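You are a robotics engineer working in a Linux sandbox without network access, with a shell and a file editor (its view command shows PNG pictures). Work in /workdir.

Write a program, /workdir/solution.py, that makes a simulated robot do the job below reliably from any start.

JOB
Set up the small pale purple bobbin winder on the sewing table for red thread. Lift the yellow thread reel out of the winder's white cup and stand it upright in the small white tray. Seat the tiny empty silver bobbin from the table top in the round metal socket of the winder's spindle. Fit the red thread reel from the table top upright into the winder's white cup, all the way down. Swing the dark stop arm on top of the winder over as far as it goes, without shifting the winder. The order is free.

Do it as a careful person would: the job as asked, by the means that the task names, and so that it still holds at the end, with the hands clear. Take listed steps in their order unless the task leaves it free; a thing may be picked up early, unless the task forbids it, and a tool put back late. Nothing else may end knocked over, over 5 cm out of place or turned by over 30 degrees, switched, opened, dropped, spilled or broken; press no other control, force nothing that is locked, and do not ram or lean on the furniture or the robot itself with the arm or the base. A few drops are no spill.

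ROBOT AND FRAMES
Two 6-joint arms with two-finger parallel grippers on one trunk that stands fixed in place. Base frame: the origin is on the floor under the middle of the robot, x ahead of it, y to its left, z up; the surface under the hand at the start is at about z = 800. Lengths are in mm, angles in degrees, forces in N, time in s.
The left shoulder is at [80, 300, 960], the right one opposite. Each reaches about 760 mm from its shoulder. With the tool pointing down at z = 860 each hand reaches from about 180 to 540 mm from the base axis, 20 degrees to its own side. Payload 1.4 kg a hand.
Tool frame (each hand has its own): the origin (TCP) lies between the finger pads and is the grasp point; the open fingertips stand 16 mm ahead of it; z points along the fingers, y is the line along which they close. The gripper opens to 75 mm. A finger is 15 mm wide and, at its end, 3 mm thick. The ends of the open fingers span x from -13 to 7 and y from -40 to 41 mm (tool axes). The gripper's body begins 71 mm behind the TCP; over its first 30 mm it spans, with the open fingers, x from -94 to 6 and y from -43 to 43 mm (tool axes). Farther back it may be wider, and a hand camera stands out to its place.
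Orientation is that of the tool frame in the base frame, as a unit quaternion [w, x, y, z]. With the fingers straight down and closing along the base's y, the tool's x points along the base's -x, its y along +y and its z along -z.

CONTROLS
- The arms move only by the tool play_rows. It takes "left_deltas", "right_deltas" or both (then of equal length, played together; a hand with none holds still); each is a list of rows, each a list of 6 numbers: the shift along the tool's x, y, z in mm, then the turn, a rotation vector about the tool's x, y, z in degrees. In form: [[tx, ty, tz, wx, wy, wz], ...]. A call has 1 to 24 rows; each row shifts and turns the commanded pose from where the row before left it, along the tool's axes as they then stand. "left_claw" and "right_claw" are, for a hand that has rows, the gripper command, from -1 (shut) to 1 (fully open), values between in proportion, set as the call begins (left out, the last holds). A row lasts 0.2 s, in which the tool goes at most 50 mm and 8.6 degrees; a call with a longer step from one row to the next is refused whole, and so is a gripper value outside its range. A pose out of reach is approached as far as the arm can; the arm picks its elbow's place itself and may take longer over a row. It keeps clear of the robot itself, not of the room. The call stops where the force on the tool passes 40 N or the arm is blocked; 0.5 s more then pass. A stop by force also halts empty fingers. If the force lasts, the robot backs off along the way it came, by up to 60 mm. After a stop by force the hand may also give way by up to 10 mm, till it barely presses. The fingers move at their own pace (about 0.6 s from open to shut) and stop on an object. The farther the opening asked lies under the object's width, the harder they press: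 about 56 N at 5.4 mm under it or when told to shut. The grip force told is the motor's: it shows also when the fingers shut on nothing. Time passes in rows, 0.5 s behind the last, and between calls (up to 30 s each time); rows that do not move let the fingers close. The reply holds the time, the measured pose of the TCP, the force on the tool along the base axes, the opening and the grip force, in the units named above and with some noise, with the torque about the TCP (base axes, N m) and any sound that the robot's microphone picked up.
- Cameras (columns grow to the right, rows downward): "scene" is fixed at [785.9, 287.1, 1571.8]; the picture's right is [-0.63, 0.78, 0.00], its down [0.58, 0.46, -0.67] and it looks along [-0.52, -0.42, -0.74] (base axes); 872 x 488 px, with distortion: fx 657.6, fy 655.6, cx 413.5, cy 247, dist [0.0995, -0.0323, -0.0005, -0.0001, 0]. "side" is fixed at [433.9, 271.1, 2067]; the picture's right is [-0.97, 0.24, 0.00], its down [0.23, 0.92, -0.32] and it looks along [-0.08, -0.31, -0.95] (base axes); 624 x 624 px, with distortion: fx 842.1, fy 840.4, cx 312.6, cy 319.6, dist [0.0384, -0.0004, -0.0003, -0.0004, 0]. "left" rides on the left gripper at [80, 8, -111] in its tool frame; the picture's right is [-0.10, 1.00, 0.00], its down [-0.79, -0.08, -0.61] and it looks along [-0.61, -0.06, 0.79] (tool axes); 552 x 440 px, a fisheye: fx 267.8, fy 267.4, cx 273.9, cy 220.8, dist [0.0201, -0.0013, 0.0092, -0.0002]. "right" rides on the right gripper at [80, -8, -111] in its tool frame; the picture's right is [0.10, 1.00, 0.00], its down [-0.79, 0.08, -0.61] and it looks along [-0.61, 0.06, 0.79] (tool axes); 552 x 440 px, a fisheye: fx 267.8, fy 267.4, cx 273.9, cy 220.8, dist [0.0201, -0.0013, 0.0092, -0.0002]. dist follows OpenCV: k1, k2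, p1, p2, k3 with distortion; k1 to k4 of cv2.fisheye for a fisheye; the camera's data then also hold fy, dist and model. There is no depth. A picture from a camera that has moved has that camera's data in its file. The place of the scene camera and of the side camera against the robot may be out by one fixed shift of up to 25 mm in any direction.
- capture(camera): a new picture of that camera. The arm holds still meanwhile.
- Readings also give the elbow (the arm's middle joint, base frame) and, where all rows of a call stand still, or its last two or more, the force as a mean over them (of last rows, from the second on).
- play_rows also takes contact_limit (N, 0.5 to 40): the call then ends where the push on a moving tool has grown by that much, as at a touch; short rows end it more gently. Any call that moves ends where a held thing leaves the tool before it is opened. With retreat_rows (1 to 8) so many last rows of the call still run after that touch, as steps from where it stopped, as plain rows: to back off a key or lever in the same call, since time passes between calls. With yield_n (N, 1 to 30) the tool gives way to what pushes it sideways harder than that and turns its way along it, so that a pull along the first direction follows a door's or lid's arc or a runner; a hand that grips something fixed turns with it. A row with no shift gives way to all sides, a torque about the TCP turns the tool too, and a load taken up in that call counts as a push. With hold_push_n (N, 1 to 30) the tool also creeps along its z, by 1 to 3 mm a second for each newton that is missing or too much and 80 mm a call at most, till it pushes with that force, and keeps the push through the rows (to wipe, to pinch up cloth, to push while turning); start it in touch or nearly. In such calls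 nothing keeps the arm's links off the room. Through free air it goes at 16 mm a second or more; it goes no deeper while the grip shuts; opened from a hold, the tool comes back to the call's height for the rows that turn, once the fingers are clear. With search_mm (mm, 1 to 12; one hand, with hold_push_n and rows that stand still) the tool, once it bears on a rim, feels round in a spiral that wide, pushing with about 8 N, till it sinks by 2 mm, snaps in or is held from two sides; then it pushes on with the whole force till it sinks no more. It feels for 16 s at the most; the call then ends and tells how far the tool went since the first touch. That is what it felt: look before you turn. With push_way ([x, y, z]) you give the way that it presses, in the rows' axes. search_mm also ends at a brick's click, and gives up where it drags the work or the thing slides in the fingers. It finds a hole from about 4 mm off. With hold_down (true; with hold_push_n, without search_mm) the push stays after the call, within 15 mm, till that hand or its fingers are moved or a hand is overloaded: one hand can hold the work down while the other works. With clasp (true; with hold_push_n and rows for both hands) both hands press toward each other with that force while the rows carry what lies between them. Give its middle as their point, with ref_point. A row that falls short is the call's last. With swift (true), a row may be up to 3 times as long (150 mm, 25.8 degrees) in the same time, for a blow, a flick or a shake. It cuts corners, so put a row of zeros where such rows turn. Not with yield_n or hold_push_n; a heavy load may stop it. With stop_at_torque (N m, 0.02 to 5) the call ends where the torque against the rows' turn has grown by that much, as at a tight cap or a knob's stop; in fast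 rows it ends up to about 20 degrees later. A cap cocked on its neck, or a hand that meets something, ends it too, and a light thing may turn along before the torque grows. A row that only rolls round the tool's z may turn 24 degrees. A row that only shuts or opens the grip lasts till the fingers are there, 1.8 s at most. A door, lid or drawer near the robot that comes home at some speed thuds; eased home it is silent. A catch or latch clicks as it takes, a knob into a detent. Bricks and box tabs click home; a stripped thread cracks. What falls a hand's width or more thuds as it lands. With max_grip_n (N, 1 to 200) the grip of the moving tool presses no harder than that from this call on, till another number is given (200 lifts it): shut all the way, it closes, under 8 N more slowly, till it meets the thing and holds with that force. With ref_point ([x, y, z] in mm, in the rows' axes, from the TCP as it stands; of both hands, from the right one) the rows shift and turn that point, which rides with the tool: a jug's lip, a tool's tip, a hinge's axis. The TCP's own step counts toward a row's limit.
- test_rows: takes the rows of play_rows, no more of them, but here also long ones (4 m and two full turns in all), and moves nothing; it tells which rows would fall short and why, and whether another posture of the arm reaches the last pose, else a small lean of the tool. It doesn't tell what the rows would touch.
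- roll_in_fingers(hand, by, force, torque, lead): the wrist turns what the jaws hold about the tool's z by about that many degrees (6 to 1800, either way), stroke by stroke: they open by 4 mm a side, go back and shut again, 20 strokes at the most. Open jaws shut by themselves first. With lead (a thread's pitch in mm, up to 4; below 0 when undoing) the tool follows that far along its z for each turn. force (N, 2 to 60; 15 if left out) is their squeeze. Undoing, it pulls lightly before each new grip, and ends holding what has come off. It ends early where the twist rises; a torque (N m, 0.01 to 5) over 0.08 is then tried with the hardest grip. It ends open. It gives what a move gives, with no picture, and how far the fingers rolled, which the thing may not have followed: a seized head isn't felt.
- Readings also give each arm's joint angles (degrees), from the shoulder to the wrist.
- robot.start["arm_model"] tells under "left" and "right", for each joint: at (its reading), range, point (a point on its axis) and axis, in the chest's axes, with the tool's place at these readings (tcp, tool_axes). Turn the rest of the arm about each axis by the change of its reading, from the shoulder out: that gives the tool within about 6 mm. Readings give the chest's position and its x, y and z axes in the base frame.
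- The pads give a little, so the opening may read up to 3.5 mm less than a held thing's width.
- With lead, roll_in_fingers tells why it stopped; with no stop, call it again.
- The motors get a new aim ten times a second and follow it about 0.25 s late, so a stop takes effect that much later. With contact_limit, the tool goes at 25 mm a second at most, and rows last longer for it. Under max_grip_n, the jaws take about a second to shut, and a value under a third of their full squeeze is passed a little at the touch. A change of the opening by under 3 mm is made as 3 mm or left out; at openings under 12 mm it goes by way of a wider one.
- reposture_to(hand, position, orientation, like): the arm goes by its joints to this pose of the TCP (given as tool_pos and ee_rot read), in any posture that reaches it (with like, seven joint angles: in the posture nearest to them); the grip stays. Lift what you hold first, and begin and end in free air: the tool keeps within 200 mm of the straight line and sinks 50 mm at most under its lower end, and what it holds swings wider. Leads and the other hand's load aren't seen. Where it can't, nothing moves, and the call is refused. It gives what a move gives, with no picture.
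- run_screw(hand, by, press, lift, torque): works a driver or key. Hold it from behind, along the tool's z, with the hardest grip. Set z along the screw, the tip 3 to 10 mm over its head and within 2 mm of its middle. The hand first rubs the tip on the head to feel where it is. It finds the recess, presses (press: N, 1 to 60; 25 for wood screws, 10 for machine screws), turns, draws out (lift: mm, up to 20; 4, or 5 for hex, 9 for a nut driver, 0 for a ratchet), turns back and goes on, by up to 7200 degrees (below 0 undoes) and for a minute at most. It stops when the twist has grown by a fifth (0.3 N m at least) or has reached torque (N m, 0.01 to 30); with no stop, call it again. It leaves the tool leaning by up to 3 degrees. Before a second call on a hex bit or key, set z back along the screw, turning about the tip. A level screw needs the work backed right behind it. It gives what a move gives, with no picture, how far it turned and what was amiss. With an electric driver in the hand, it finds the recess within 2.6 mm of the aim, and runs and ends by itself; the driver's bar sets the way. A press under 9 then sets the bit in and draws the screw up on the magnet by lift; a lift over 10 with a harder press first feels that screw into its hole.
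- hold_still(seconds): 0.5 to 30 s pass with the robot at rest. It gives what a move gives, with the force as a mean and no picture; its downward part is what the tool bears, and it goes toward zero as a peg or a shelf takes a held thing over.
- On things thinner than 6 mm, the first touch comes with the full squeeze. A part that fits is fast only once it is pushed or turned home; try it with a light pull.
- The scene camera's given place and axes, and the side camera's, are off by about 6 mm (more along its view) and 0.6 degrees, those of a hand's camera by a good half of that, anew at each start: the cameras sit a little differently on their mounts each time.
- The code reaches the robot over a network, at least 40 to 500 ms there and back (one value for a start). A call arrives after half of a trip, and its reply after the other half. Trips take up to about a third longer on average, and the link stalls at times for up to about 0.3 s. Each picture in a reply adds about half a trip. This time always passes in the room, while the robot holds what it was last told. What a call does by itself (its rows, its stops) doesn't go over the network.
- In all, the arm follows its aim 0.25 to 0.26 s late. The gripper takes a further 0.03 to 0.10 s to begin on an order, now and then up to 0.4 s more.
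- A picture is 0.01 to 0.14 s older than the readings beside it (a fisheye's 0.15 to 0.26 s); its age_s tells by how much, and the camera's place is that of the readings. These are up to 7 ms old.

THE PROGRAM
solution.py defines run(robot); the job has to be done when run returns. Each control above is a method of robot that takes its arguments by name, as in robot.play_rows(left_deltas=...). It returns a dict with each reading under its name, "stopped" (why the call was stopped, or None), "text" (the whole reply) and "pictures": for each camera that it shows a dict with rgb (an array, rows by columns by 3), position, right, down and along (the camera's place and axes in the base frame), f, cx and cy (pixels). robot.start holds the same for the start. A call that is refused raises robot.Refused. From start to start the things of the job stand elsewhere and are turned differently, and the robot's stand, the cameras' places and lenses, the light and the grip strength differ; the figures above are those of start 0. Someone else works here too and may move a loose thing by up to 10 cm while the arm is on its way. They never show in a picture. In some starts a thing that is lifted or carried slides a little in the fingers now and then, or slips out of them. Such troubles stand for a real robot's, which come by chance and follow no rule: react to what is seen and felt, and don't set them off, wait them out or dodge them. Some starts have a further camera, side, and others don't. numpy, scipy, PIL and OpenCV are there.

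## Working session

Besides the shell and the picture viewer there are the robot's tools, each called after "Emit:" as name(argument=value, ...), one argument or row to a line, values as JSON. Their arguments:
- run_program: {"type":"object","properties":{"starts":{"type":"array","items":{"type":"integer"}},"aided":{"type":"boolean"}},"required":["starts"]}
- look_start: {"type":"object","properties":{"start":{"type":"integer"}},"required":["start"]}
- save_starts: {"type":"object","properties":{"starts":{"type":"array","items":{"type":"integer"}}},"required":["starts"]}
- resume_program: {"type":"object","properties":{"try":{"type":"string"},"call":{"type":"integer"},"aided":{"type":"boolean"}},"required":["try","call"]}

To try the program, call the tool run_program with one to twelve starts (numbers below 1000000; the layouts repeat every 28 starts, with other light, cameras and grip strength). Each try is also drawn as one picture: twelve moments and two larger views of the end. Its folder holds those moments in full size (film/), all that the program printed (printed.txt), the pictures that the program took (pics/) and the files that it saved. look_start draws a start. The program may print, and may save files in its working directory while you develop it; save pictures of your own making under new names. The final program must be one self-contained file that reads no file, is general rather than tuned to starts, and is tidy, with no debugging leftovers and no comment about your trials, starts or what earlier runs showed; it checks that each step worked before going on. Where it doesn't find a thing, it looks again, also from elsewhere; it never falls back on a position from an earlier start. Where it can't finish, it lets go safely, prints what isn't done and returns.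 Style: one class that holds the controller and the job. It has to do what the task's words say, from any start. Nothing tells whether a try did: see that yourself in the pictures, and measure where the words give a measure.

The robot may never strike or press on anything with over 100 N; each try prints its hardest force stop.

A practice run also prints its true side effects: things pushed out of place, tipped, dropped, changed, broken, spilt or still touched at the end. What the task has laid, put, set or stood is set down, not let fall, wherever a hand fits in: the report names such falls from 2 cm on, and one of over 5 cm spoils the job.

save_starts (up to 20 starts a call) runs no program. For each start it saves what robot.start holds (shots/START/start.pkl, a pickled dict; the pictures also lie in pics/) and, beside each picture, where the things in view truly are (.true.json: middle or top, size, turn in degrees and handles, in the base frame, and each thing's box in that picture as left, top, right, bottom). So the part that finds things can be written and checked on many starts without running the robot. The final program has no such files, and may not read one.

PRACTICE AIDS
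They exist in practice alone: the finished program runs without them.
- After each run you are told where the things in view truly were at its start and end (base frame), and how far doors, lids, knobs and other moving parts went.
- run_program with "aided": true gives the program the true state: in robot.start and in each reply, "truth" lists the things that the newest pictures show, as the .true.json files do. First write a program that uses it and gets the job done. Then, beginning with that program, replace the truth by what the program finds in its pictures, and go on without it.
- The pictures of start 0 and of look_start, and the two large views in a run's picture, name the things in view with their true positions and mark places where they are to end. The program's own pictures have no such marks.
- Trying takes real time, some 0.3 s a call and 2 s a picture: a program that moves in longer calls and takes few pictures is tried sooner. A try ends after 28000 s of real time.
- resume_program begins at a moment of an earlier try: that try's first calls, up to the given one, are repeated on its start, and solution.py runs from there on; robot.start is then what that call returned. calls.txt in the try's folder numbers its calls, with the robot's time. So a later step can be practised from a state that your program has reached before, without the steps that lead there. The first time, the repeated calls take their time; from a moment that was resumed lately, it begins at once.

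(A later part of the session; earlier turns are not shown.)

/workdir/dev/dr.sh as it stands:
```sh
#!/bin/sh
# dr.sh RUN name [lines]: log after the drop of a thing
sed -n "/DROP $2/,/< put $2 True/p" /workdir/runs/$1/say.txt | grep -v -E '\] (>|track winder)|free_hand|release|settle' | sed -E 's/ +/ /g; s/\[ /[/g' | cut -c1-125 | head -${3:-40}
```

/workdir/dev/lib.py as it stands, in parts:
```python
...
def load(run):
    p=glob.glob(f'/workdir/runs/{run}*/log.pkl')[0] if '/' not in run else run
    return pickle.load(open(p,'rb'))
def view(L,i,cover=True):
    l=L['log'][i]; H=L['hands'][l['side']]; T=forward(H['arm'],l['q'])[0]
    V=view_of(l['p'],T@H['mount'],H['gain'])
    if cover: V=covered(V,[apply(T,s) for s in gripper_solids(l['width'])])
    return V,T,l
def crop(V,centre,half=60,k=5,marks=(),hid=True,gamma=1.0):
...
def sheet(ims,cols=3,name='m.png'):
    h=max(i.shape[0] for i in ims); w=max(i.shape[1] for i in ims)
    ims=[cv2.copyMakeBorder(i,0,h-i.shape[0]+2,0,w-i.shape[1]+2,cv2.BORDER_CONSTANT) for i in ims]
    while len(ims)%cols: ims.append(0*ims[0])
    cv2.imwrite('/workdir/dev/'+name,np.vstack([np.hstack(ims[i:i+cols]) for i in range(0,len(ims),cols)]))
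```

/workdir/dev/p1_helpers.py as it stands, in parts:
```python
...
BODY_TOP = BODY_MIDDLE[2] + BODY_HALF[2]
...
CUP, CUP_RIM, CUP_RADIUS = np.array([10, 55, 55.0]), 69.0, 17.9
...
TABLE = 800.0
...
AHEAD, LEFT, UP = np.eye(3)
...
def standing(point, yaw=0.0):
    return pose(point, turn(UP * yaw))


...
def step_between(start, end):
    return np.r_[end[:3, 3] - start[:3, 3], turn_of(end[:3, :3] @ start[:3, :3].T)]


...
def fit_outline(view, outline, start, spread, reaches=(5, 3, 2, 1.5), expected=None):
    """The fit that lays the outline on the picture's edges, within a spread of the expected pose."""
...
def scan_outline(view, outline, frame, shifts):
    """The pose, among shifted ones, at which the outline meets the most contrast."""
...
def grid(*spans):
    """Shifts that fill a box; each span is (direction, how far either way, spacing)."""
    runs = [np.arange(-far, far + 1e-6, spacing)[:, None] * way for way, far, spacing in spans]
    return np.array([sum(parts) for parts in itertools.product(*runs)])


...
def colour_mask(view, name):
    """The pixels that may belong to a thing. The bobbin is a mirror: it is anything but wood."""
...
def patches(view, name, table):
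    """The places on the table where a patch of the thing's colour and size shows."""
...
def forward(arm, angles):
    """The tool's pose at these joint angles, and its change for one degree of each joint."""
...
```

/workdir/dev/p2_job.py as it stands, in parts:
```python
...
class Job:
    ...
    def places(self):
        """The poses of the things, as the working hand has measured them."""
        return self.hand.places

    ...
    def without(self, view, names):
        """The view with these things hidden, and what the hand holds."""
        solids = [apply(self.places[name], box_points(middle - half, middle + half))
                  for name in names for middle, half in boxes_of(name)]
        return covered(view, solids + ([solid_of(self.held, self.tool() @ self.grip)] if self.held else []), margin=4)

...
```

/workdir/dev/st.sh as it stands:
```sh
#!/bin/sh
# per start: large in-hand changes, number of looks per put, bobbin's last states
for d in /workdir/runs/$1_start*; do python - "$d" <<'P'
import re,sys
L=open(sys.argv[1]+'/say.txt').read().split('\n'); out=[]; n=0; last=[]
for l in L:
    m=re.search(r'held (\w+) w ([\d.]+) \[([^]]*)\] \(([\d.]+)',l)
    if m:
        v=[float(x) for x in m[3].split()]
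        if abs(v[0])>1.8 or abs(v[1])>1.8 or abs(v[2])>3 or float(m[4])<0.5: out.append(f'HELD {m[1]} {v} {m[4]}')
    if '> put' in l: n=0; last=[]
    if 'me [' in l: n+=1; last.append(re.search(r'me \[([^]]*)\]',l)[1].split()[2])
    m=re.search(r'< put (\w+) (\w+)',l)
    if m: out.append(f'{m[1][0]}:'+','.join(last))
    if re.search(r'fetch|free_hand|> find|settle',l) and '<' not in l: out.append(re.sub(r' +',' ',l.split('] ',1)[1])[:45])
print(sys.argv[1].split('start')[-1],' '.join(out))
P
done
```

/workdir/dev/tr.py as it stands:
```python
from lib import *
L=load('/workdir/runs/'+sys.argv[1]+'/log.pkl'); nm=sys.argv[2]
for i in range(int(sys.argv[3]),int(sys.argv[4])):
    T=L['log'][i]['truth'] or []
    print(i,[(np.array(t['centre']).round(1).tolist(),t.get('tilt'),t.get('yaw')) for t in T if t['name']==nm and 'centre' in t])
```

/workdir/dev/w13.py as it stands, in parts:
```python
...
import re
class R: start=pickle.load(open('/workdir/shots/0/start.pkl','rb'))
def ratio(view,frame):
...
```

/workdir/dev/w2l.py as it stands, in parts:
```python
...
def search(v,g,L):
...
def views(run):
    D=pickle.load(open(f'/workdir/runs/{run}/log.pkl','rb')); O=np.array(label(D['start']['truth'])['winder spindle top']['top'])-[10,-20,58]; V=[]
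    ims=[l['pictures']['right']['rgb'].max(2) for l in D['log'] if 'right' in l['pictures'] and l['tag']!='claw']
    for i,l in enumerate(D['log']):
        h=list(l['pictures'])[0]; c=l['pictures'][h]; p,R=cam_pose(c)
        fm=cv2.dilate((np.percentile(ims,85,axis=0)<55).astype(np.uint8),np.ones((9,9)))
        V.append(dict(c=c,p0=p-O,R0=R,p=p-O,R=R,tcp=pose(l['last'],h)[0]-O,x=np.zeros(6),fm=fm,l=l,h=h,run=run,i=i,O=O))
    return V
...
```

Emit:
run_program(
  starts=[34,35,36,29,39],
  aided=true,
)

```text
start 34: the program ran to its end; ended at 393 s after 289 calls; force stops 0; side effects: thread reel was dropped, not set down; picture: runs/021_start34/film.png
truly, at the start (base frame, mm): thread reel middle [590.0, -35.0, 883.0], turned 90.0 degrees; bobbin tray top [420.0, -110.0, 803.0], turned 90.0 degrees; empty bobbin middle [430.0, 131.0, 806.0], turned 5.0 degrees; winder spindle top [590.0, -110.0, 858.0], turned -90.0 degrees; thread reel middle [460.0, -359.0, 828.0], turned 111.0 degrees; winder reel cup top [590.0, -35.0, 855.0], turned -90.0 degrees; bobbin winder stop arm middle [580.0, -153.0, 867.0], turned to 0.0 degrees (shut 0.0, open 25.0); sewing machine power switch middle [535.0, 190.0, 832.0], turned to -0.0 degrees (shut 0.0, open 24.0); wound bobbin middle [575.0, 350.0, 866.0], turned 90.0 degrees; bobbin winder power switch middle [520.0, -145.0, 829.0], turned to -0.0 degrees (shut 0.0, open 24.0); bobbin tray middle [420.0, -110.0, 807.0], turned 90.0 degrees; sewing machine stitch dial middle [590.0, 210.0, 940.0], turned to -60.0 degrees (shut -60.0, open 60.0); sewing machine middle [642.0, 378.0, 953.0], turned -90.0 degrees; sewing machine speed dial middle [590.0, 205.0, 1040.0], turned to -60.0 degrees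 (shut -60.0, open 60.0); bobbin winder spindle middle [590.0, -110.0, 858.0], turned to -0.0 degrees (shut 0.0, open 360.0); sewing machine start key middle [598.0, 480.0, 975.0], slid to -0.0 (shut 0.0, open 3.0)
truly, at the end (base frame, mm): thread reel middle [422.0, -108.0, 832.0], turned 73.0 degrees; bobbin tray top [420.0, -110.0, 803.0], turned 90.0 degrees; empty bobbin middle [591.0, -110.0, 864.0], turned -93.0 degrees; winder spindle top [590.0, -110.0, 858.0], turned -88.0 degrees; thread reel middle [589.0, -36.0, 883.0], turned 151.0 degrees; winder reel cup top [590.0, -35.0, 855.0], turned -90.0 degrees; bobbin winder stop arm middle [583.0, -141.0, 867.0], turned to 25.0 degrees (shut 0.0, open 25.0); bobbin tray middle [420.0, -110.0, 807.0], turned 90.0 degrees; bobbin winder power switch middle [520.0, -145.0, 829.0], turned to -0.0 degrees (shut 0.0, open 24.0); sewing machine start key middle [598.0, 480.0, 975.0], slid to -0.0 (shut 0.0, open 3.0); wound bobbin middle [575.0, 350.0, 866.0], turned 90.0 degrees; bobbin winder spindle middle [590.0, -110.0, 858.0], turned to 1.5 degrees (shut 0.0, open 360.0); bobbin winder middle [580.0, -90.0, 834.0], turned -90.0 degrees; sewing machine needle bar middle [638.0, 480.0, 917.0], slid to -0.0 (shut 0.0, open 18.0); sewing machine power switch middle [535.0, 190.0, 832.0], turned to -0.0 degrees (shut 0.0, open 24.0); sewing machine stitch dial middle [590.0, 210.0, 940.0], turned to -60.0 degrees (shut -60.0, open 60.0)
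truly, parts that move: bobbin winder stop arm turns from 0 (shut) to 25 (open) degrees: 0 at the start, 0 to 25 on the way, 25 at the end; sewing machine power switch turns from 0 (shut) to 24 (open) degrees: -0 at the start, -0 to -0 on the way, -0 at the end; bobbin winder power switch turns from 0 (shut) to 24 (open) degrees: -0 at the start, -0 to -0 on the way, -0 at the end; sewing machine stitch dial turns from -60 (shut) to 60 (open) degrees: -60 at the start, -60 to -60 on the way, -60 at the end; sewing machine speed dial turns from -60 (shut) to 60 (open) degrees: -60 at the start, -60 to -60 on the way, -60 at the end; bobbin winder spindle turns from 0 (shut) to 360 (open) degrees: -0 at the start, -0.4 to 1.7 on the way, 1.5 at the end; sewing machine start key slides from 0 (shut) to 3 (open) mm: -0 at the start, -0 to -0 on the way, -0 at the end; sewing machine needle bar slides from 0 (shut) to 18 (open) mm: -0 at the start, -0 to -0 on the way, -0 at the end
[38 v10 t57] DROP bobbin 0.69 [524.1 -33.3 949.9]
[41 v10 t62] < put bobbin False
[140 v33 t198] DROP yellow 0.69 [462.4 -79.9 952.7]
[143 v33 t203] < put yellow False
[199 v48 t274] DROP red -0.22 [ 450.3 -355.1  897.5]
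[202 v48 t280] < put red False

start 35: the program ran to its end; ended at 550 s after 436 calls; force stops 0; side effects: thread reel tipped; thread reel was dropped, not set down; picture: runs/021_start35/film.png
truly, at the start (base frame, mm): thread reel middle [540.0, -35.0, 883.0], turned 90.0 degrees; bobbin tray top [370.0, -110.0, 803.0], turned 90.0 degrees; empty bobbin middle [444.0, 135.0, 806.0], turned 92.0 degrees; winder spindle top [540.0, -110.0, 858.0], turned -90.0 degrees; thread reel middle [530.0, -304.0, 828.0], turned -5.0 degrees; winder reel cup top [540.0, -35.0, 855.0], turned -90.0 degrees; bobbin winder stop arm middle [530.0, -153.0, 867.0], turned to 0.0 degrees (shut 0.0, open 25.0); wound bobbin middle [525.0, 350.0, 866.0], turned 90.0 degrees; sewing machine power switch middle [485.0, 190.0, 832.0], turned to -0.0 degrees (shut 0.0, open 24.0); sewing machine stitch dial middle [540.0, 210.0, 940.0], turned to -60.0 degrees (shut -60.0, open 60.0); bobbin winder power switch middle [470.0, -145.0, 829.0], turned to -0.0 degrees (shut 0.0, open 24.0); sewing machine middle [592.0, 378.0, 953.0], turned -90.0 degrees; bobbin tray middle [370.0, -110.0, 807.0], turned 90.0 degrees; sewing machine speed dial middle [540.0, 205.0, 1040.0], turned to -60.0 degrees (shut -60.0, open 60.0); bobbin winder spindle middle [540.0, -110.0, 858.0], turned to -0.0 degrees (shut 0.0, open 360.0); sewing machine start key middle [548.0, 480.0, 975.0], slid to -0.0 (shut 0.0, open 3.0)
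truly, at the end (base frame, mm): thread reel middle [427.0, -84.0, 821.0], turned 99.0 degrees; bobbin tray top [370.0, -110.0, 803.0], turned 90.0 degrees; empty bobbin middle [540.0, -109.0, 864.0], turned 62.0 degrees; winder spindle top [540.0, -110.0, 858.0], turned -100.0 degrees; thread reel middle [530.0, -304.0, 828.0], turned -5.0 degrees; winder reel cup top [540.0, -35.0, 855.0], turned -90.0 degrees; bobbin winder stop arm middle [533.0, -141.0, 867.0], turned to 25.0 degrees (shut 0.0, open 25.0); bobbin winder power switch middle [470.0, -145.0, 829.0], turned to -0.0 degrees (shut 0.0, open 24.0); bobbin tray middle [370.0, -110.0, 807.0], turned 90.0 degrees; sewing machine start key middle [548.0, 480.0, 975.0], slid to -0.0 (shut 0.0, open 3.0); wound bobbin middle [525.0, 350.0, 866.0], turned 90.0 degrees; bobbin winder spindle middle [540.0, -110.0, 858.0], turned to -10.1 degrees (shut 0.0, open 360.0); sewing machine needle bar middle [588.0, 480.0, 917.0], slid to -0.0 (shut 0.0, open 18.0); bobbin winder middle [530.0, -90.0, 834.0], turned -90.0 degrees; sewing machine middle [592.0, 378.0, 953.0], turned -90.0 degrees; sewing machine stitch dial middle [540.0, 210.0, 940.0], turned to -60.0 degrees (shut -60.0, open 60.0)
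truly, parts that move: bobbin winder stop arm turns from 0 (shut) to 25 (open) degrees: 0 at the start, 0 to 25 on the way, 25 at the end; sewing machine power switch turns from 0 (shut) to 24 (open) degrees: -0 at the start, -0 to -0 on the way, -0 at the end; sewing machine stitch dial turns from -60 (shut) to 60 (open) degrees: -60 at the start, -60 to -60 on the way, -60 at the end; bobbin winder power switch turns from 0 (shut) to 24 (open) degrees: -0 at the start, -0 to -0 on the way, -0 at the end; sewing machine speed dial turns from -60 (shut) to 60 (open) degrees: -60 at the start, -60 to -60 on the way, -60 at the end; bobbin winder spindle turns from 0 (shut) to 360 (open) degrees: -0 at the start, -10.1 to -0 on the way, -10.1 at the end; sewing machine start key slides from 0 (shut) to 3 (open) mm: -0 at the start, -0 to -0 on the way, -0 at the end; sewing machine needle bar slides from 0 (shut) to 18 (open) mm: -0 at the start, -0 to -0 on the way, -0 at the end
[36 v10 t47] DROP bobbin 0.15 [448.7  91.8 947.8]
[39 v10 t52] < put bobbin False
[104 v25 t124] DROP yellow 0.15 [499.4 -53.3 951. ]
[107 v25 t128] < put yellow False
[148 v39 t182] < find yellow False
[151 v40 t187] < inspect yellow False
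[192 v54 t241] < find yellow False
[195 v55 t246] < inspect yellow False
[236 v69 t300] < find yellow False
[239 v70 t305] < inspect yellow False
[242 v71 t309] < inspect red False
[245 v72 t311] < inspect red False
[248 v73 t313] < inspect red False
[329 v99 t409] < find yellow False
[332 v100 t414] < inspect yellow False
[373 v114 t468] < find yellow False
[376 v115 t473] < inspect yellow False
[417 v129 t527] < find yellow False
[420 v130 t532] < inspect yellow False
[423 v131 t536] < inspect red False
[426 v132 t538] < inspect red False
[429 v133 t540] < inspect red False
Not done: the yellow reel is not standing in the tray
Not done: the red reel is not down in the cup

start 36: the program ran to its end; ended at 869 s after 676 calls; force stops 0; side effects: thread reel tipped; thread reel was dropped, not set down; picture: runs/021_start36/film.png
truly, at the start (base frame, mm): thread reel middle [590.0, -85.0, 883.0], turned 90.0 degrees; bobbin tray top [420.0, -160.0, 803.0], turned 90.0 degrees; empty bobbin middle [434.0, 74.0, 806.0], turned -15.0 degrees; winder spindle top [590.0, -160.0, 858.0], turned -90.0 degrees; thread reel middle [609.0, -293.0, 828.0], turned -131.0 degrees; winder reel cup top [590.0, -85.0, 855.0], turned -90.0 degrees; bobbin winder stop arm middle [580.0, -203.0, 867.0], turned to 0.0 degrees (shut 0.0, open 25.0); bobbin tray middle [420.0, -160.0, 807.0], turned 90.0 degrees; bobbin winder power switch middle [520.0, -195.0, 829.0], turned to -0.0 degrees (shut 0.0, open 24.0); wound bobbin middle [575.0, 300.0, 866.0], turned 90.0 degrees; sewing machine power switch middle [535.0, 140.0, 832.0], turned to -0.0 degrees (shut 0.0, open 24.0); bobbin winder spindle middle [590.0, -160.0, 858.0], turned to -0.0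 degrees (shut 0.0, open 360.0); sewing machine stitch dial middle [590.0, 160.0, 940.0], turned to -60.0 degrees (shut -60.0, open 60.0); sewing machine middle [642.0, 328.0, 953.0], turned -90.0 degrees; bobbin winder middle [580.0, -140.0, 834.0], turned -90.0 degrees; sewing machine start key middle [598.0, 430.0, 975.0], slid to -0.0 (shut 0.0, open 3.0)
truly, at the end (base frame, mm): thread reel middle [409.0, -140.0, 823.0], turned 93.0 degrees; bobbin tray top [420.0, -160.0, 803.0], turned 90.0 degrees; empty bobbin middle [529.0, -148.0, 861.0], turned -59.0 degrees; winder spindle top [590.0, -160.0, 858.0], turned -90.0 degrees; thread reel middle [609.0, -293.0, 828.0], turned -131.0 degrees; winder reel cup top [590.0, -85.0, 855.0], turned -90.0 degrees; bobbin winder stop arm middle [583.0, -191.0, 867.0], turned to 25.0 degrees (shut 0.0, open 25.0); bobbin tray middle [420.0, -160.0, 807.0], turned 90.0 degrees; bobbin winder power switch middle [520.0, -195.0, 829.0], turned to -0.0 degrees (shut 0.0, open 24.0); sewing machine start key middle [598.0, 430.0, 975.0], slid to -0.0 (shut 0.0, open 3.0); bobbin winder spindle middle [590.0, -160.0, 858.0], turned to 0.0 degrees (shut 0.0, open 360.0); bobbin winder middle [580.0, -140.0, 834.0], turned -90.0 degrees; wound bobbin middle [575.0, 300.0, 866.0], turned 90.0 degrees; sewing machine needle bar middle [638.0, 430.0, 917.0], slid to -0.0 (shut 0.0, open 18.0); sewing machine presser foot middle [656.0, 470.0, 914.0], slid to 11.9 (shut 0.0, open 12.0); sewing machine middle [642.0, 328.0, 953.0], turned -90.0 degrees
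truly, parts that move: bobbin winder stop arm turns from 0 (shut) to 25 (open) degrees: 0 at the start, 0 to 25 on the way, 25 at the end; bobbin winder power switch turns from 0 (shut) to 24 (open) degrees: -0 at the start, -0 to -0 on the way, -0 at the end; sewing machine power switch turns from 0 (shut) to 24 (open) degrees: -0 at the start, -0 to -0 on the way, -0 at the end; bobbin winder spindle turns from 0 (shut) to 360 (open) degrees: -0 at the start, -0 to -0 on the way, 0 at the end; sewing machine stitch dial turns from -60 (shut) to 60 (open) degrees: -60 at the start, -60 to -60 on the way, -60 at the end; sewing machine start key slides from 0 (shut) to 3 (open) mm: -0 at the start, -0 to -0 on the way, -0 at the end; sewing machine needle bar slides from 0 (shut) to 18 (open) mm: -0 at the start, -0 to -0 on the way, -0 at the end; sewing machine presser foot slides from 0 (shut) to 12 (open) mm: 11.9 at the start, 11.9 to 11.9 on the way, 11.9 at the end
[22 v6 t34] < pick bobbin False
[44 v13 t59] DROP bobbin 0.86 [ 559.3 -141.9  951. ]
[47 v13 t64] < put bobbin False
[79 v24 t106] < find bobbin False
[82 v25 t110] < inspect bobbin False
[114 v36 t152] < find bobbin False
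[117 v37 t157] < inspect bobbin False
[149 v48 t200] < find bobbin False
[152 v49 t204] < inspect bobbin False
[177 v53 t234] DROP yellow 0.86 [ 438.  -146.9  955.5]
[180 v53 t239] < put yellow False
[227 v69 t300] < find yellow False
[230 v70 t303] < inspect yellow False
[277 v86 t365] < find yellow False
[280 v87 t368] < inspect yellow False
[324 v102 t426] < find yellow False
[327 v103 t429] < inspect yellow False
[330 v104 t434] < inspect red False
[333 v105 t436] < inspect red False
[336 v106 t438] < inspect red False
[405 v128 t516] < find bobbin False
[408 v129 t521] < inspect bobbin False
[449 v143 t576] < find bobbin False
[452 v144 t580] < inspect bobbin False
[484 v155 t623] < find bobbin False
[487 v156 t628] < inspect bobbin False
[528 v170 t682] < find yellow False
[531 v171 t686] < inspect yellow False
[553 v178 t712] < pick yellow False
[594 v192 t766] < find yellow False
[597 v193 t770] < inspect yellow False
[613 v198 t788] < pick yellow False
[660 v214 t850] < find yellow False
[663 v215 t853] < inspect yellow False
[666 v216 t857] < inspect red False
[669 v217 t859] < inspect red False
[672 v218 t862] < inspect red False
Not done: the empty bobbin is not seated in the spindle's socket
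Not done: the yellow reel is not standing in the tray
Not done: the red reel is not down in the cup

start 29: the program ran to its end; ended at 1840 s after 1476 calls; force stops 1, the hardest at 40 N; side effects: bobbin winder was pushed out of place; picture: runs/021_start29/film.png
truly, at the start (base frame, mm): thread reel middle [590.0, -35.0, 883.0], turned 90.0 degrees; bobbin tray top [420.0, -110.0, 803.0], turned 90.0 degrees; empty bobbin middle [562.0, 32.0, 806.0], turned -93.0 degrees; winder spindle top [590.0, -110.0, 858.0], turned -90.0 degrees; thread reel middle [580.0, -342.0, 828.0], turned 19.0 degrees; winder reel cup top [590.0, -35.0, 855.0], turned -90.0 degrees; bobbin winder stop arm middle [580.0, -153.0, 867.0], turned to 0.0 degrees (shut 0.0, open 25.0); sewing machine power switch middle [535.0, 190.0, 832.0], turned to -0.0 degrees (shut 0.0, open 24.0); wound bobbin middle [575.0, 350.0, 866.0], turned 90.0 degrees; bobbin winder power switch middle [520.0, -145.0, 829.0], turned to -0.0 degrees (shut 0.0, open 24.0); bobbin tray middle [420.0, -110.0, 807.0], turned 90.0 degrees; sewing machine stitch dial middle [590.0, 210.0, 940.0], turned to -60.0 degrees (shut -60.0, open 60.0); sewing machine middle [642.0, 378.0, 953.0], turned -90.0 degrees; sewing machine speed dial middle [590.0, 205.0, 1040.0], turned to -60.0 degrees (shut -60.0, open 60.0); bobbin winder spindle middle [590.0, -110.0, 858.0], turned to -0.0 degrees (shut 0.0, open 360.0); sewing machine start key middle [598.0, 480.0, 975.0], slid to -0.0 (shut 0.0, open 3.0)
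truly, at the end (base frame, mm): thread reel middle [406.0, -116.0, 832.0], turned 102.0 degrees; bobbin tray top [404.0, -117.0, 803.0], turned 101.0 degrees; empty bobbin middle [663.0, 3.0, 861.0], turned -89.0 degrees; winder spindle top [686.0, -89.0, 858.0], turned -108.0 degrees; thread reel middle [576.0, -244.0, 828.0], turned -13.0 degrees; winder reel cup top [708.0, -18.0, 855.0], turned -107.0 degrees; bobbin winder stop arm middle [666.0, -123.0, 867.0], turned to 10.8 degrees (shut 0.0, open 25.0); bobbin winder plug middle [851.0, -226.0, 818.0], turned 58.0 degrees; bobbin winder cord middle [836.0, -183.0, 810.0]; bobbin winder spindle middle [686.0, -89.0, 858.0], turned to -1.4 degrees (shut 0.0, open 360.0); bobbin winder middle [682.0, -67.0, 834.0], turned -107.0 degrees; bobbin winder power switch middle [608.0, -102.0, 829.0], turned to -0.0 degrees (shut 0.0, open 24.0); sewing machine plug middle [938.0, 50.0, 980.0], turned -90.0 degrees; wound bobbin middle [575.0, 350.0, 866.0], turned 90.0 degrees; sewing machine cord middle [857.0, 85.0, 833.0]; sewing machine handwheel middle [650.0, 135.0, 1030.0], turned to -40.2 degrees (shut 0.0, open 360.0)
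truly, parts that move: bobbin winder stop arm turns from 0 (shut) to 25 (open) degrees: 0 at the start, 0 to 10.8 on the way, 10.8 at the end; sewing machine power switch turns from 0 (shut) to 24 (open) degrees: -0 at the start, -0 to -0 on the way, -0 at the end; bobbin winder power switch turns from 0 (shut) to 24 (open) degrees: -0 at the start, -0 to 0.2 on the way, -0 at the end; sewing machine stitch dial turns from -60 (shut) to 60 (open) degrees: -60 at the start, -60 to -60 on the way, -60 at the end; sewing machine speed dial turns from -60 (shut) to 60 (open) degrees: -60 at the start, -60 to -60 on the way, -60 at the end; bobbin winder spindle turns from 0 (shut) to 360 (open) degrees: -0 at the start, -1.4 to -0 on the way, -1.4 at the end; sewing machine start key slides from 0 (shut) to 3 (open) mm: -0 at the start, -0 to -0 on the way, -0 at the end; sewing machine needle bar slides from 0 (shut) to 18 (open) mm: -0 at the start, -0 to -0 on the way, -0 at the end
[42 v10 t49] DROP bobbin 0.23 [544.3  -8.2 950.6]
[45 v10 t53] < put bobbin False
[77 v21 t92] < find bobbin False
[80 v22 t97] < inspect bobbin False
[112 v33 t136] < find bobbin False
[115 v34 t141] < inspect bobbin False
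[147 v45 t180] < find bobbin False
[150 v46 t185] < inspect bobbin False
[175 v50 t211] DROP yellow 0.23 [545.1 -52.9 949. ]
[178 v50 t216] < put yellow False
[238 v65 t279] DROP red 0.61 [ 579.8 -149.7  950. ]
[409 v86 t511] < put red False
[412 v86 t516] STOPPED stopped in row 4 (right hand): the held thing left the tool; the commanded pose is now the measured one
[462 v92 t642] < pick red False
[490 v96 t676] < pick red False
[519 v100 t704] < pick red False
[530 v103 t716] STOPPED stopped in row 6 (right hand): the force on the tool passed its limit at 40 N (the readings are from after the stop); the commanded pose is now the measured one
[568 v108 t764] < pick red False
[629 v120 t845] < pick red False
[679 v131 t909] < inspect red False
[784 v151 t1038] < put red False
[837 v165 t1127] < inspect red False
[880 v179 t1203] < inspect red False
[952 v203 t1250] STOPPED stopped in row 5 (right hand): the arm was blocked (hand on something outside); the commanded pose is now the measured one
[1043 v234 t1352] < find bobbin False
[1046 v235 t1357] < inspect bobbin False
[1081 v247 t1401] < find bobbin False
[1084 v248 t1406] < inspect bobbin False
[1116 v259 t1445] < find bobbin False
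[1119 v260 t1450] < inspect bobbin False
[1162 v274 t1524] < inspect red False
[1205 v288 t1603] < inspect red False
[1248 v302 t1679] < inspect red False
[1438 v364 t1810] < find tray False
[1474 v375 t1837] < find tray False
[1474 v375 t1837] < inspect yellow False
Not done: the empty bobbin is not seated in the spindle's socket
Not done: the yellow reel is not standing in the tray
Not done: the red reel is not down in the cup
Not done: the stop arm is not swung over

start 39: the program ran to its end; ended at 1092 s after 911 calls; force stops 0; side effects: thread reel tipped; thread reel was dropped, not set down; picture: runs/021_start39/film.png
truly, at the start (base frame, mm): thread reel middle [590.0, -35.0, 883.0], turned 90.0 degrees; bobbin tray top [420.0, -110.0, 803.0], turned 90.0 degrees; empty bobbin middle [472.0, 76.0, 806.0], turned 179.0 degrees; winder spindle top [590.0, -110.0, 858.0], turned -90.0 degrees; thread reel middle [342.0, -272.0, 828.0], turned -12.0 degrees; winder reel cup top [590.0, -35.0, 855.0], turned -90.0 degrees; bobbin winder stop arm middle [580.0, -153.0, 867.0], turned to 0.0 degrees (shut 0.0, open 25.0); sewing machine power switch middle [535.0, 190.0, 832.0], turned to -0.0 degrees (shut 0.0, open 24.0); wound bobbin middle [575.0, 350.0, 866.0], turned 90.0 degrees; bobbin winder power switch middle [520.0, -145.0, 829.0], turned to -0.0 degrees (shut 0.0, open 24.0); bobbin tray middle [420.0, -110.0, 807.0], turned 90.0 degrees; sewing machine stitch dial middle [590.0, 210.0, 940.0], turned to -60.0 degrees (shut -60.0, open 60.0); sewing machine middle [642.0, 378.0, 953.0], turned -90.0 degrees; sewing machine speed dial middle [590.0, 205.0, 1040.0], turned to -60.0 degrees (shut -60.0, open 60.0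); bobbin winder spindle middle [590.0, -110.0, 858.0], turned to -0.0 degrees (shut 0.0, open 360.0); bobbin winder middle [580.0, -90.0, 834.0], turned -90.0 degrees
truly, at the end (base frame, mm): thread reel middle [416.0, -98.0, 818.0], turned 90.0 degrees; bobbin tray top [420.0, -110.0, 803.0], turned 90.0 degrees; empty bobbin middle [590.0, -111.0, 864.0], turned -78.0 degrees; winder spindle top [590.0, -110.0, 858.0], turned -86.0 degrees; thread reel middle [342.0, -272.0, 828.0], turned -12.0 degrees; winder reel cup top [590.0, -35.0, 855.0], turned -90.0 degrees; bobbin winder stop arm middle [583.0, -141.0, 867.0], turned to 25.0 degrees (shut 0.0, open 25.0); bobbin tray middle [420.0, -110.0, 807.0], turned 90.0 degrees; bobbin winder power switch middle [520.0, -145.0, 829.0], turned to -0.0 degrees (shut 0.0, open 24.0); sewing machine start key middle [598.0, 480.0, 975.0], slid to -0.0 (shut 0.0, open 3.0); wound bobbin middle [575.0, 350.0, 866.0], turned 90.0 degrees; bobbin winder spindle middle [590.0, -110.0, 858.0], turned to 3.6 degrees (shut 0.0, open 360.0); bobbin winder middle [580.0, -90.0, 834.0], turned -90.0 degrees; sewing machine needle bar middle [638.0, 480.0, 917.0], slid to -0.0 (shut 0.0, open 18.0); sewing machine power switch middle [535.0, 190.0, 832.0], turned to -0.0 degrees (shut 0.0, open 24.0); sewing machine stitch dial middle [590.0, 210.0, 940.0], turned to -60.0 degrees (shut -60.0, open 60.0)
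truly, parts that move: bobbin winder stop arm turns from 0 (shut) to 25 (open) degrees: 0 at the start, 0 to 25 on the way, 25 at the end; sewing machine power switch turns from 0 (shut) to 24 (open) degrees: -0 at the start, -0 to -0 on the way, -0 at the end; bobbin winder power switch turns from 0 (shut) to 24 (open) degrees: -0 at the start, -0 to -0 on the way, -0 at the end; sewing machine stitch dial turns from -60 (shut) to 60 (open) degrees: -60 at the start, -60 to -60 on the way, -60 at the end; sewing machine speed dial turns from -60 (shut) to 60 (open) degrees: -60 at the start, -60 to -60 on the way, -60 at the end; bobbin winder spindle turns from 0 (shut) to 360 (open) degrees: -0 at the start, -0 to 3.9 on the way, 3.6 at the end; sewing machine start key slides from 0 (shut) to 3 (open) mm: -0 at the start, -0 to -0 on the way, -0 at the end; sewing machine needle bar slides from 0 (shut) to 18 (open) mm: -0 at the start, -0 to -0 on the way, -0 at the end
[41 v10 t54] DROP bobbin 0.83 [549.6 -79.8 950.7]
[44 v10 t59] < put bobbin False
[116 v27 t138] DROP yellow 0.83 [430.2 -99.4 949.7]
[119 v27 t142] < put yellow False
[132 v31 t156] < pick yellow False
[150 v36 t177] < pick yellow False
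[166 v41 t197] < pick yellow False
[181 v46 t215] < pick yellow False
[196 v51 t234] < pick yellow False
[211 v56 t252] < pick yellow False
[226 v61 t271] < pick yellow False
[229 v62 t275] < inspect yellow False
[242 v66 t288] < pick yellow False
[257 v71 t306] < pick yellow False
[272 v76 t325] < pick yellow False
[287 v81 t343] < pick yellow False
[302 v86 t362] < pick yellow False
[317 v91 t380] < pick yellow False
[332 v96 t399] < pick yellow False
[347 v101 t417] < pick yellow False
[350 v102 t421] < inspect yellow False
[362 v106 t433] < pick yellow False
[377 v111 t452] < pick yellow False
[392 v116 t470] < pick yellow False
[407 v121 t488] < pick yellow False
[422 v126 t506] < pick yellow False
[438 v131 t526] < pick yellow False
[453 v136 t544] < pick yellow False
[469 v141 t564] < pick yellow False
[472 v142 t568] < inspect yellow False
[475 v143 t572] < inspect red False
[478 v144 t574] < inspect red False
[481 v145 t576] < inspect red False
[538 v162 t638] < pick yellow False
[554 v167 t658] < pick yellow False
[569 v172 t677] < pick yellow False
[584 v177 t695] < pick yellow False
[599 v182 t713] < pick yellow False
[614 v187 t732] < pick yellow False
[630 v192 t751] < pick yellow False
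[645 v197 t770] < pick yellow False
[648 v198 t774] < inspect yellow False
[660 v202 t786] < pick yellow False
[675 v207 t805] < pick yellow False
[691 v212 t824] < pick yellow False
[706 v217 t843] < pick yellow False
[723 v222 t863] < pick yellow False
[738 v227 t882] < pick yellow False
[753 v232 t900] < pick yellow False
[769 v237 t920] < pick yellow False
[772 v238 t924] < inspect yellow False
[784 v242 t936] < pick yellow False
[799 v247 t955] < pick yellow False
[815 v252 t974] < pick yellow False
[831 v257 t994] < pick yellow False
[846 v262 t1012] < pick yellow False
[862 v267 t1032] < pick yellow False
[877 v272 t1051] < pick yellow False
[892 v277 t1069] < pick yellow False
[895 v278 t1074] < inspect yellow False
[898 v279 t1078] < inspect red False
[901 v280 t1080] < inspect red False
[904 v281 t1082] < inspect red False
Not done: the yellow reel is not standing in the tray
Not done: the red reel is not down in the cup
```

```bash
cd /workdir/dev; sed -n '/DROP red/,/^\[415 /p' ../runs/021_start29/say.txt | grep -v -E '\] > (pick|rel|free|find|put)' | sed -E 's/ +/ /g; s/\[ /[/g' | cut -c1-150 | head -48; python tr.py 021_start29 'empty bobbin' 11 13; python tr.py 021_start36 'empty bobbin' 14 15;  python tr.py 021_start35 'thread reel' 26 27; python tr.py 021_start36 'thread reel' 54 55; ./dr.sh 021_start39 yellow 12
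```

```text
[238 v65 t279] DROP red 0.61 [579.8 -149.7 950. ]
[243 v66 t284] track winder True [582.8 -88. 801.3] [1.5 -2.8 -0.8] (0.82, 158) me [-3.9 -122.7 49. ] true [-6. -124. 23.] tilt 0
[246 v67 t287] held red w 24.7 [0. -0. -0.] (0.12, 6) tip [-0.2 -0. 29.1]
[246 v67 t287] track winder True [580.4 -81.7 802.8] [-2.4 6.3 1.5] (0.73, 85) me [13.9 -27.4 35.9] true [10. -28. 10.] tilt 4
[260 v67 t312] settle 14 [11.4 -14. 5.6 -3.9 -3.2 -2.8] False
[262 v68 t312] track winder True [577.1 -74. 801.5] [-3.3 7.7 -1.3] (0.75, 84) me [18.9 -24.8 26.3] true [14. -26. -1.] tilt 7
[276 v68 t337] settle 14 [8.9 -10. 6.4 -2.2 -2.6 -2.2] False
[278 v69 t337] track winder True [570.6 -62. 801.6] [-6.5 12. 0.1] (0.69, 75) me [19.4 -25.6 26. ] true [16. -26. -1.] tilt 6
[292 v69 t362] settle 14 [10.9 -12.2 6.8 -2.4 -2.7 -3.4] False
[294 v70 t363] track winder True [565.4 -53. 802. ] [-5.2 9. 0.4] (0.71, 79) me [18.9 -26.2 26. ] true [19. -25. -1.] tilt 5
[308 v70 t388] settle 14 [10. -10.7 6.1 -2. -2.6 -3.3] False
[310 v71 t389] track winder True [559.2 -42.6 802. ] [-6.2 10.4 -0. ] (0.74, 83) me [17.5 -26.9 26.1] true [19. -24. 0.] tilt 5
[313 v72 t392] track winder True [563.3 -49.3 802. ] [4.1 -6.7 -0. ] (0.76, 84) me [21.3 -26.4 26. ] true [21. -23. -1.] tilt 6
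[316 v73 t394] track winder True [563.2 -49.4 801.5] [-0.1 -0.1 -0.4] (0.75, 82) me [23.2 -26. 26. ] true [23. -22. -1.] tilt 6
[319 v74 t396] track winder True [562.7 -49.4 801.8] [-0.5 0. 0.3] (0.73, 80) me [24.4 -25.8 26. ] true [24. -22. -1.] tilt 6
[322 v75 t398] track winder True [563.2 -49.5 801.7] [0.5 -0.1 -0.1] (0.73, 79) me [26.8 -25.2 25.9] true [25. -21. -1.] tilt 7
[326 v76 t401] track winder True [563.4 -50.5 803.6] [0.2 -1. 1.9] (0.79, 81) me [28.6 -29. 37.9] true [27. -24. 11.] tilt 8
[329 v77 t404] held red w 24.7 [0. -0. 0.] (0.12, 6) tip [-0.2 -0. 29.1]
[329 v77 t404] track winder True [561.5 -45.7 803.9] [-1.9 4.8 0.2] (0.77, 84) me [10.4 -18.5 40.1] true [9. -19. 14.] tilt 9
[343 v77 t428] settle 14 [12. 8.9 8.6 2.7 -3.8 -0. ] False
[345 v78 t429] track winder True [558.4 -46.9 801.4] [-3.1 -1.2 -2.5] (0.79, 78) me [21.3 7.8 31.1] true [4. 3. 6.] tilt 28
[359 v78 t451] settle 14 [13.8 8.5 13.1 2.5 -4. 0. ] False
[361 v79 t452] track winder True [559.8 -47. 801.7] [1.4 -0.1 0.4] (0.8, 79) me [18.9 6.8 32.5] true [1. 1. 8.] tilt 28
[375 v79 t474] settle 14 [14.8 8.1 12.2 2.4 -3.8 0.1] False
[377 v80 t475] track winder True [560.3 -48.5 801.7] [0.6 -1.5 -0. ] (0.77, 76) me [20.1 7.3 31.7] true [2. 2. 7.] tilt 29
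[391 v80 t498] settle 14 [12.6 7.5 13.5 2.4 -3.8 0. ] False
[393 v81 t498] track winder True [560.4 -49.6 802.6] [0.1 -1.1 0.9] (0.77, 76) me [18.9 6.6 32.4] true [1. 1. 8.] tilt 29
[396 v82 t501] track winder True [562.1 -49.5 802.5] [1.8 0.1 -0.1] (0.74, 71) me [26.4 9.4 24.7] true [8. 5. 0.] tilt 29
[399 v83 t503] track winder True [562.4 -49.4 802.2] [0.3 0. -0.3] (0.71, 69) me [26.8 9.5 23.2] true [8. 5. -1.] tilt 29
[402 v84 t505] track winder True [562.3 -49.4 802.2] [-0.2 0. 0. ] (0.69, 66) me [27.2 9.6 23.1] true [8. 5. -1.] tilt 29
[405 v85 t507] track winder True [561.9 -49.4 802.2] [-0.3 0. -0.1] (0.71, 68) me [27.4 9.5 23.1] true [8. 5. -1.] tilt 30
[409 v86 t511] track winder True [562.4 -49. 803.4] [0.4 0.4 1.3] (0.8, 76) me [27.9 9.3 39.9] true [9. 5. 16.] tilt 30
[409 v86 t511] < put red False
[409 v86 t511] resting red angle 38 [420. 40. 828.] lean 0
[412 v86 t516] STOPPED stopped in row 4 (right hand): the held thing left the tool; the commanded pose is now the measured one
[412 v86 t517] settle 2 [0.6 -0.8 -5.8 -0.1 0.1 -0.2] False
[416 v86 t523] < release None
[416 v86 t523] < free_hand None
[418 v87 t524] spot red [396.7 17.5 816.1] lean 90 0.88 65 150
[421 v88 t528] spot red [396.4 17.2 815.1] lean 90 0.92 68 212
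[424 v89 t530] track red True [396.9 16.3 815.5] [0.5 -0.8 0.4] (0.99, 73) lean 90 
[427 v90 t533] track red False [396.9 16.3 815.5] [0. 0. 0.] (0.0, 0) lean 90 
[430 v91 t538] track red True [397.7 14.4 814.9] [0.9 -1.9 -0.5] (0.89, 66) lean 90 
[430 v91 t538] top red [-0.2 1. 0. ] [([390.0, 36.0, 813.0], 90, -168.0)]
[430 v91 t538] < find red True
[430 v91 t538] > move_out red
[430 v91 t538] resting red angle 125 [400. -240. 814.3] lean 90
[460 v91 t642] settle 14 [30.6 -17.5 42.8 -2.6 -51.1 92.8] False
11 [([543.0, -11.0, 861.0], 0, -85.0)]
12 [([543.0, -11.0, 861.0], 0, -85.0)]
14 [([529.0, -148.0, 861.0], 0, -59.0)]
26 [([427.0, -84.0, 821.0], 107, 99.0), ([530.0, -304.0, 828.0], 0, -5.0)]
54 [([409.0, -140.0, 823.0], 78, 93.0), ([609.0, -293.0, 828.0], 0, -131.0)]
[116 v27 t138] DROP yellow 0.83 [430.2 -99.4 949.7]
[117 v27 t138] SOUND ['heard: thud']
[119 v27 t142] < put yellow False
[121 v28 t143] spot yellow [374.5 -93.7 818.3] lean 90 0.93 40 195
[124 v29 t146] spot yellow [374. -94.9 818.2] lean 90 0.84 62 203
[127 v30 t148] track yellow True [374.2 -97.3 818.8] [0.1 -2.4 0.5] (0.84, 62) lean 91 
[127 v30 t148] top yellow [-1. 0. 0.] [([416.0, -98.0, 818.0], 90, 90.0)]
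[127 v30 t148] < find yellow True
[127 v30 t148] resting yellow angle 52 [422.6 -242.2 829.4] lean 7
[132 v31 t156] track yellow False [430. -95.5 818.2] [0. 0. 0.] (0.78, 58) lean 90 
[132 v31 t156] < pick yellow False
[132 v31 t156] < move_out yellow True
```

```bash
cd /workdir/dev; for r in 015 016 017 018 019 020 021; do ./st.sh $r | grep HELD | sed -E 's/ [byr]:[-0-9.,]*//g; s/free_hand//g; s/settle [0-9]+ \[[^]]*\]? ?(True|False|Tru|Tr|T|Fals|Fal|Fa|F)?//g; s/ +/ /g' | cut -c1-220 | sed "s/^/$r /"; done; grep -l "left the tool" ../runs/*/say.txt; sed -n '108,118p' ../runs/018_start29/calls.txt | cut -c1-150; grep -B6 -A2 "left the tool" ../runs/018_start29/say.txt | cut -c1-160; cat ../runs/0*/say.txt | grep -E '\] held' | python -c "
import sys,re,numpy as np
d={}
for l in sys.stdin:
    m=re.search(r'held (\w+) w ([\d.]+) \[([^]]*)\] \(([\d.]+), (\d+)',l)
    if m: d.setdefault(m[1],[]).append([float(m[4]),int(m[5]),float(m[2])]+[float(x) for x in m[3].split()])
for k,v in d.items():
    v=np.array(v); print(k,len(v),'share',np.sort(v[:,0])[:8],'count',np.sort(v[:,1])[:6],'dz',np.sort(v[:,4])[[0,1,2,-3,-2,-1]])
"
```

```text
015 19 HELD yellow [0.4, 3.6, -0.5] 0.67 HELD yellow [0.0, -0.0, -0.0] 0.43
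015 2 HELD yellow [0.7, 3.5, -1.9] 0.78 > find red
016 13 HELD yellow [0.0, 0.0, 0.0] 0.39
016 16 HELD yellow [0.0, -0.0, -0.0] 0.49
016 17 HELD yellow [0.0, -0.0, -0.0] 0.42 
017 22 HELD yellow [1.0, 2.0, -1.2] 0.72
017 23 HELD yellow [1.9, 0.8, -1.3] 0.61 HELD yellow [-0.0, -0.0, -0.0] 0.45
017 26 HELD yellow [1.0, 4.1, -0.0] 0.62 HELD yellow [0.0, 0.0, 0.0] 0.41 
017 3002 > > find bobbin HELD yellow [0.0, -0.0, 0.0] 0.45
019 30 > find bobbin HELD yellow [1.0, 2.0, -0.6] 0.65 > > find red 
021 29 > > find bobbin > find bobbin > find bobbin > > find yellow HELD red [0.0, -0.0, -0.0] 0.12 HELD red [0.0, -0.0, 0.0] 0.12 > > find red > > > find red > > > find red > > > find red > > > find red > > > find red > > > 
021 34 HELD bobbin [-0.7, 0.6, -3.2] 0.8 > > find bobbin > > > find bobbin > > find yellow > > find red
021 36 > > find bobbin > > find bobbin > find bobbin > find bobbin HELD yellow [1.2, 2.0, -1.5] 0.78 > > find yellow > find yellow > find yellow > find bobbin > find bobbin > find bobbin > find yellow > find yellow > > > fin
../runs/018_start29/say.txt
../runs/021_start29/say.txt
108 130.2 s capture
109 131.1 s play_rows
110 131.2 s capture
111 132.8 s play_rows
112 134.6 s play_rows
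113 135.4 s play_rows
114 135.4 s capture
115 138.4 s play_rows
116 139.3 s play_rows
117 141.9 s play_rows
118 142.7 s play_rows
[103 v27 t125] track red True [ 584.1 -342.1  799.8] [ 0.7 -3.1  0.5] (0.78, 58)  
[108 v28 t130] track red True [ 584.1 -341.   799.5] [-0.1  1.  -0.2] (0.84, 62)  
[110 v29 t131] track red True [ 584.  -341.   799.5] [-0.3  0.4  0.1] (0.91, 67)  
[114 v30 t135] held red w 25.7 [ 0.3  0.3 -0.4] (0.58, 29) tip [-2.5  0.  28.8]
[114 v30 t135] < pick red True
[114 v30 t135] > put red 38
[115 v30 t135] STOPPED stopped in row 10 (right hand): the held thing left the tool; the commanded pose is now the measured one
[116 v30 t139] < put red False
[116 v30 t139] > free_hand
bobbin 107 share [0.54 0.65 0.69 0.69 0.71 0.71 0.71 0.71] count [25. 32. 32. 32. 32. 32.] dz [-0.4 -0.3 -0.3  1.1  1.5  1.7]
yellow 109 share [0.39 0.41 0.42 0.43 0.45 0.45 0.49 0.5 ] count [20. 20. 21. 22. 22. 23.] dz [-1.1 -0.9 -0.9  3.5  3.6  4.1]
red 103 share [0.12 0.12 0.44 0.5  0.55 0.55 0.58 0.58] count [ 6.  6. 21. 25. 27. 27.] dz [-1.7 -0.3 -0.3  1.   1.3  1.8]
```

```bash
cd /workdir/dev; cat > w14.py <<'E'
from lib import *
for pat in ('01[67]','019','021_start3'):
    rows=[]
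    for d in sorted(glob.glob(f'/workdir/runs/{pat}*')):
        L=load(d+'/log.pkl')
        for m in L['moves']:
            if m['learn'] and m['side']=='right' and m['n']>20:
                a=L['hands']['right']['arm']; s=step_between(forward(a,m['q'])[0],forward(a,m['path'][-1])[0])
                rows.append((np.linalg.norm(s[:3]),np.linalg.norm(s[3:])))
    r=np.array(rows); print(pat,len(r),np.percentile(r,[50,90,99,99.9,100],axis=0).T)
L=load('/workdir/runs/021_start29/log.pkl')
for m in L['moves']:
    if 430<m['n']<437: print(m['n'],m['q0'].round(),m['path'][-1].round(),m['q'].round(),len(m['path']),'minmax',m['path'].min(0).round(),m['path'].max(0).round())
ims=[]
class R: start=pickle.load(open('/workdir/shots/0/start.pkl','rb'))
for run,i0 in (('021_start29',11),('021_start36',14)):
    L=load(f'/workdir/runs/{run}/log.pkl')
    for i in (i0,i0+3,i0+4,i0+5):
        V,T,l=view(L,i); t=[t for t in l['truth'] if t['name']=='empty bobbin'][0]; cup=[t for t in l['truth'] if t['name'] == 'winder reel cup' and 'top' in t][0]
        f=l['places']['winder']@standing(np.array(t['centre'])-(np.array(cup['top'])-CUP)-UP*5.8)
        j=Job(R); j.hand=j.hands['right']; j.places.update(l['places']); W=j.without(V,set(j.places)-{'winder'})
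        print(run,i,[(p-f[:3,3]).round() for p in patches(W,'bobbin',TABLE+BODY_TOP) if np.linalg.norm(p-f[:3,3])<50],fit_outline(V,bobbin_outline,scan_outline(V,bobbin_outline,f,grid((AHEAD,5,1),(LEFT,5,1))),(20,20,.5,.1,.1,.01))[1:])
        o=crop(W,f[:3,3],45,3); M=dict(W,rgb=np.repeat(colour_mask(W,'bobbin')[...,None]*255.,3,2)); ims+=[o,crop(M,f[:3,3],45,3)]
sheet(ims,4)
E
python w14.py
```

```text
01[67] 1219 [[ 1.91  4.71  8.79 11.9  12.18]
 [ 0.28  0.63  1.03  1.49  1.57]]
019 299 [[ 1.96  4.14  7.45 10.58 11.39]
 [ 0.29  0.57  0.94  1.07  1.1 ]]
021_start3 701 [[ 2.23  4.3   7.29 11.15 13.78]
 [ 0.36  0.66  0.96  1.4   1.82]]
433 [ 30.   8. 108.  29.  91.   1.] [ 30.  45.  81.  54.  54. 113.] [33. 68. 24. 87. 78. 47.] 21 minmax [30.  8. 41. 29. 54.  1.] [ 39.  49. 108.  84.  91. 113.]
434 [33. 68. 24. 87. 78. 47.] [ 30.  45.  81.  54.  54. 113.] [34. 70. 20. 88. 80. 43.] 13 minmax [30. 45. 33. 54. 54. 58.] [ 32.  65.  81.  84.  73. 113.]
436 [34. 70. 20. 88. 80. 43.] [ 30.  45.  81.  54.  54. 113.] [38. 69. 16. 87. 86. 24.] 12 minmax [30. 45. 36. 54. 54. 62.] [ 32.  63.  81.  82.  72. 113.]
021_start29 11 [] (np.float64(0.7627118644067796), 45, np.float64(184.26824214846658))
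021_start29 14 [] (np.float64(0.864406779661017), 51, np.float64(348.19290529957823))
021_start29 15 [] (np.float64(1.0), 57, np.float64(339.39916768491213))
021_start29 16 [] (np.float64(0.9384615384615385), 61, np.float64(276.49956390312474))
021_start36 14 [] (np.float64(0.8679245283018868), 46, np.float64(179.72706214972257))
021_start36 17 [] (np.float64(0.8909090909090909), 49, np.float64(300.5807477418023))
021_start36 18 [] (np.float64(0.9824561403508771), 56, np.float64(323.8745166034545))
021_start36 19 [] (np.float64(0.8813559322033898), 52, np.float64(207.92117742097633))
```

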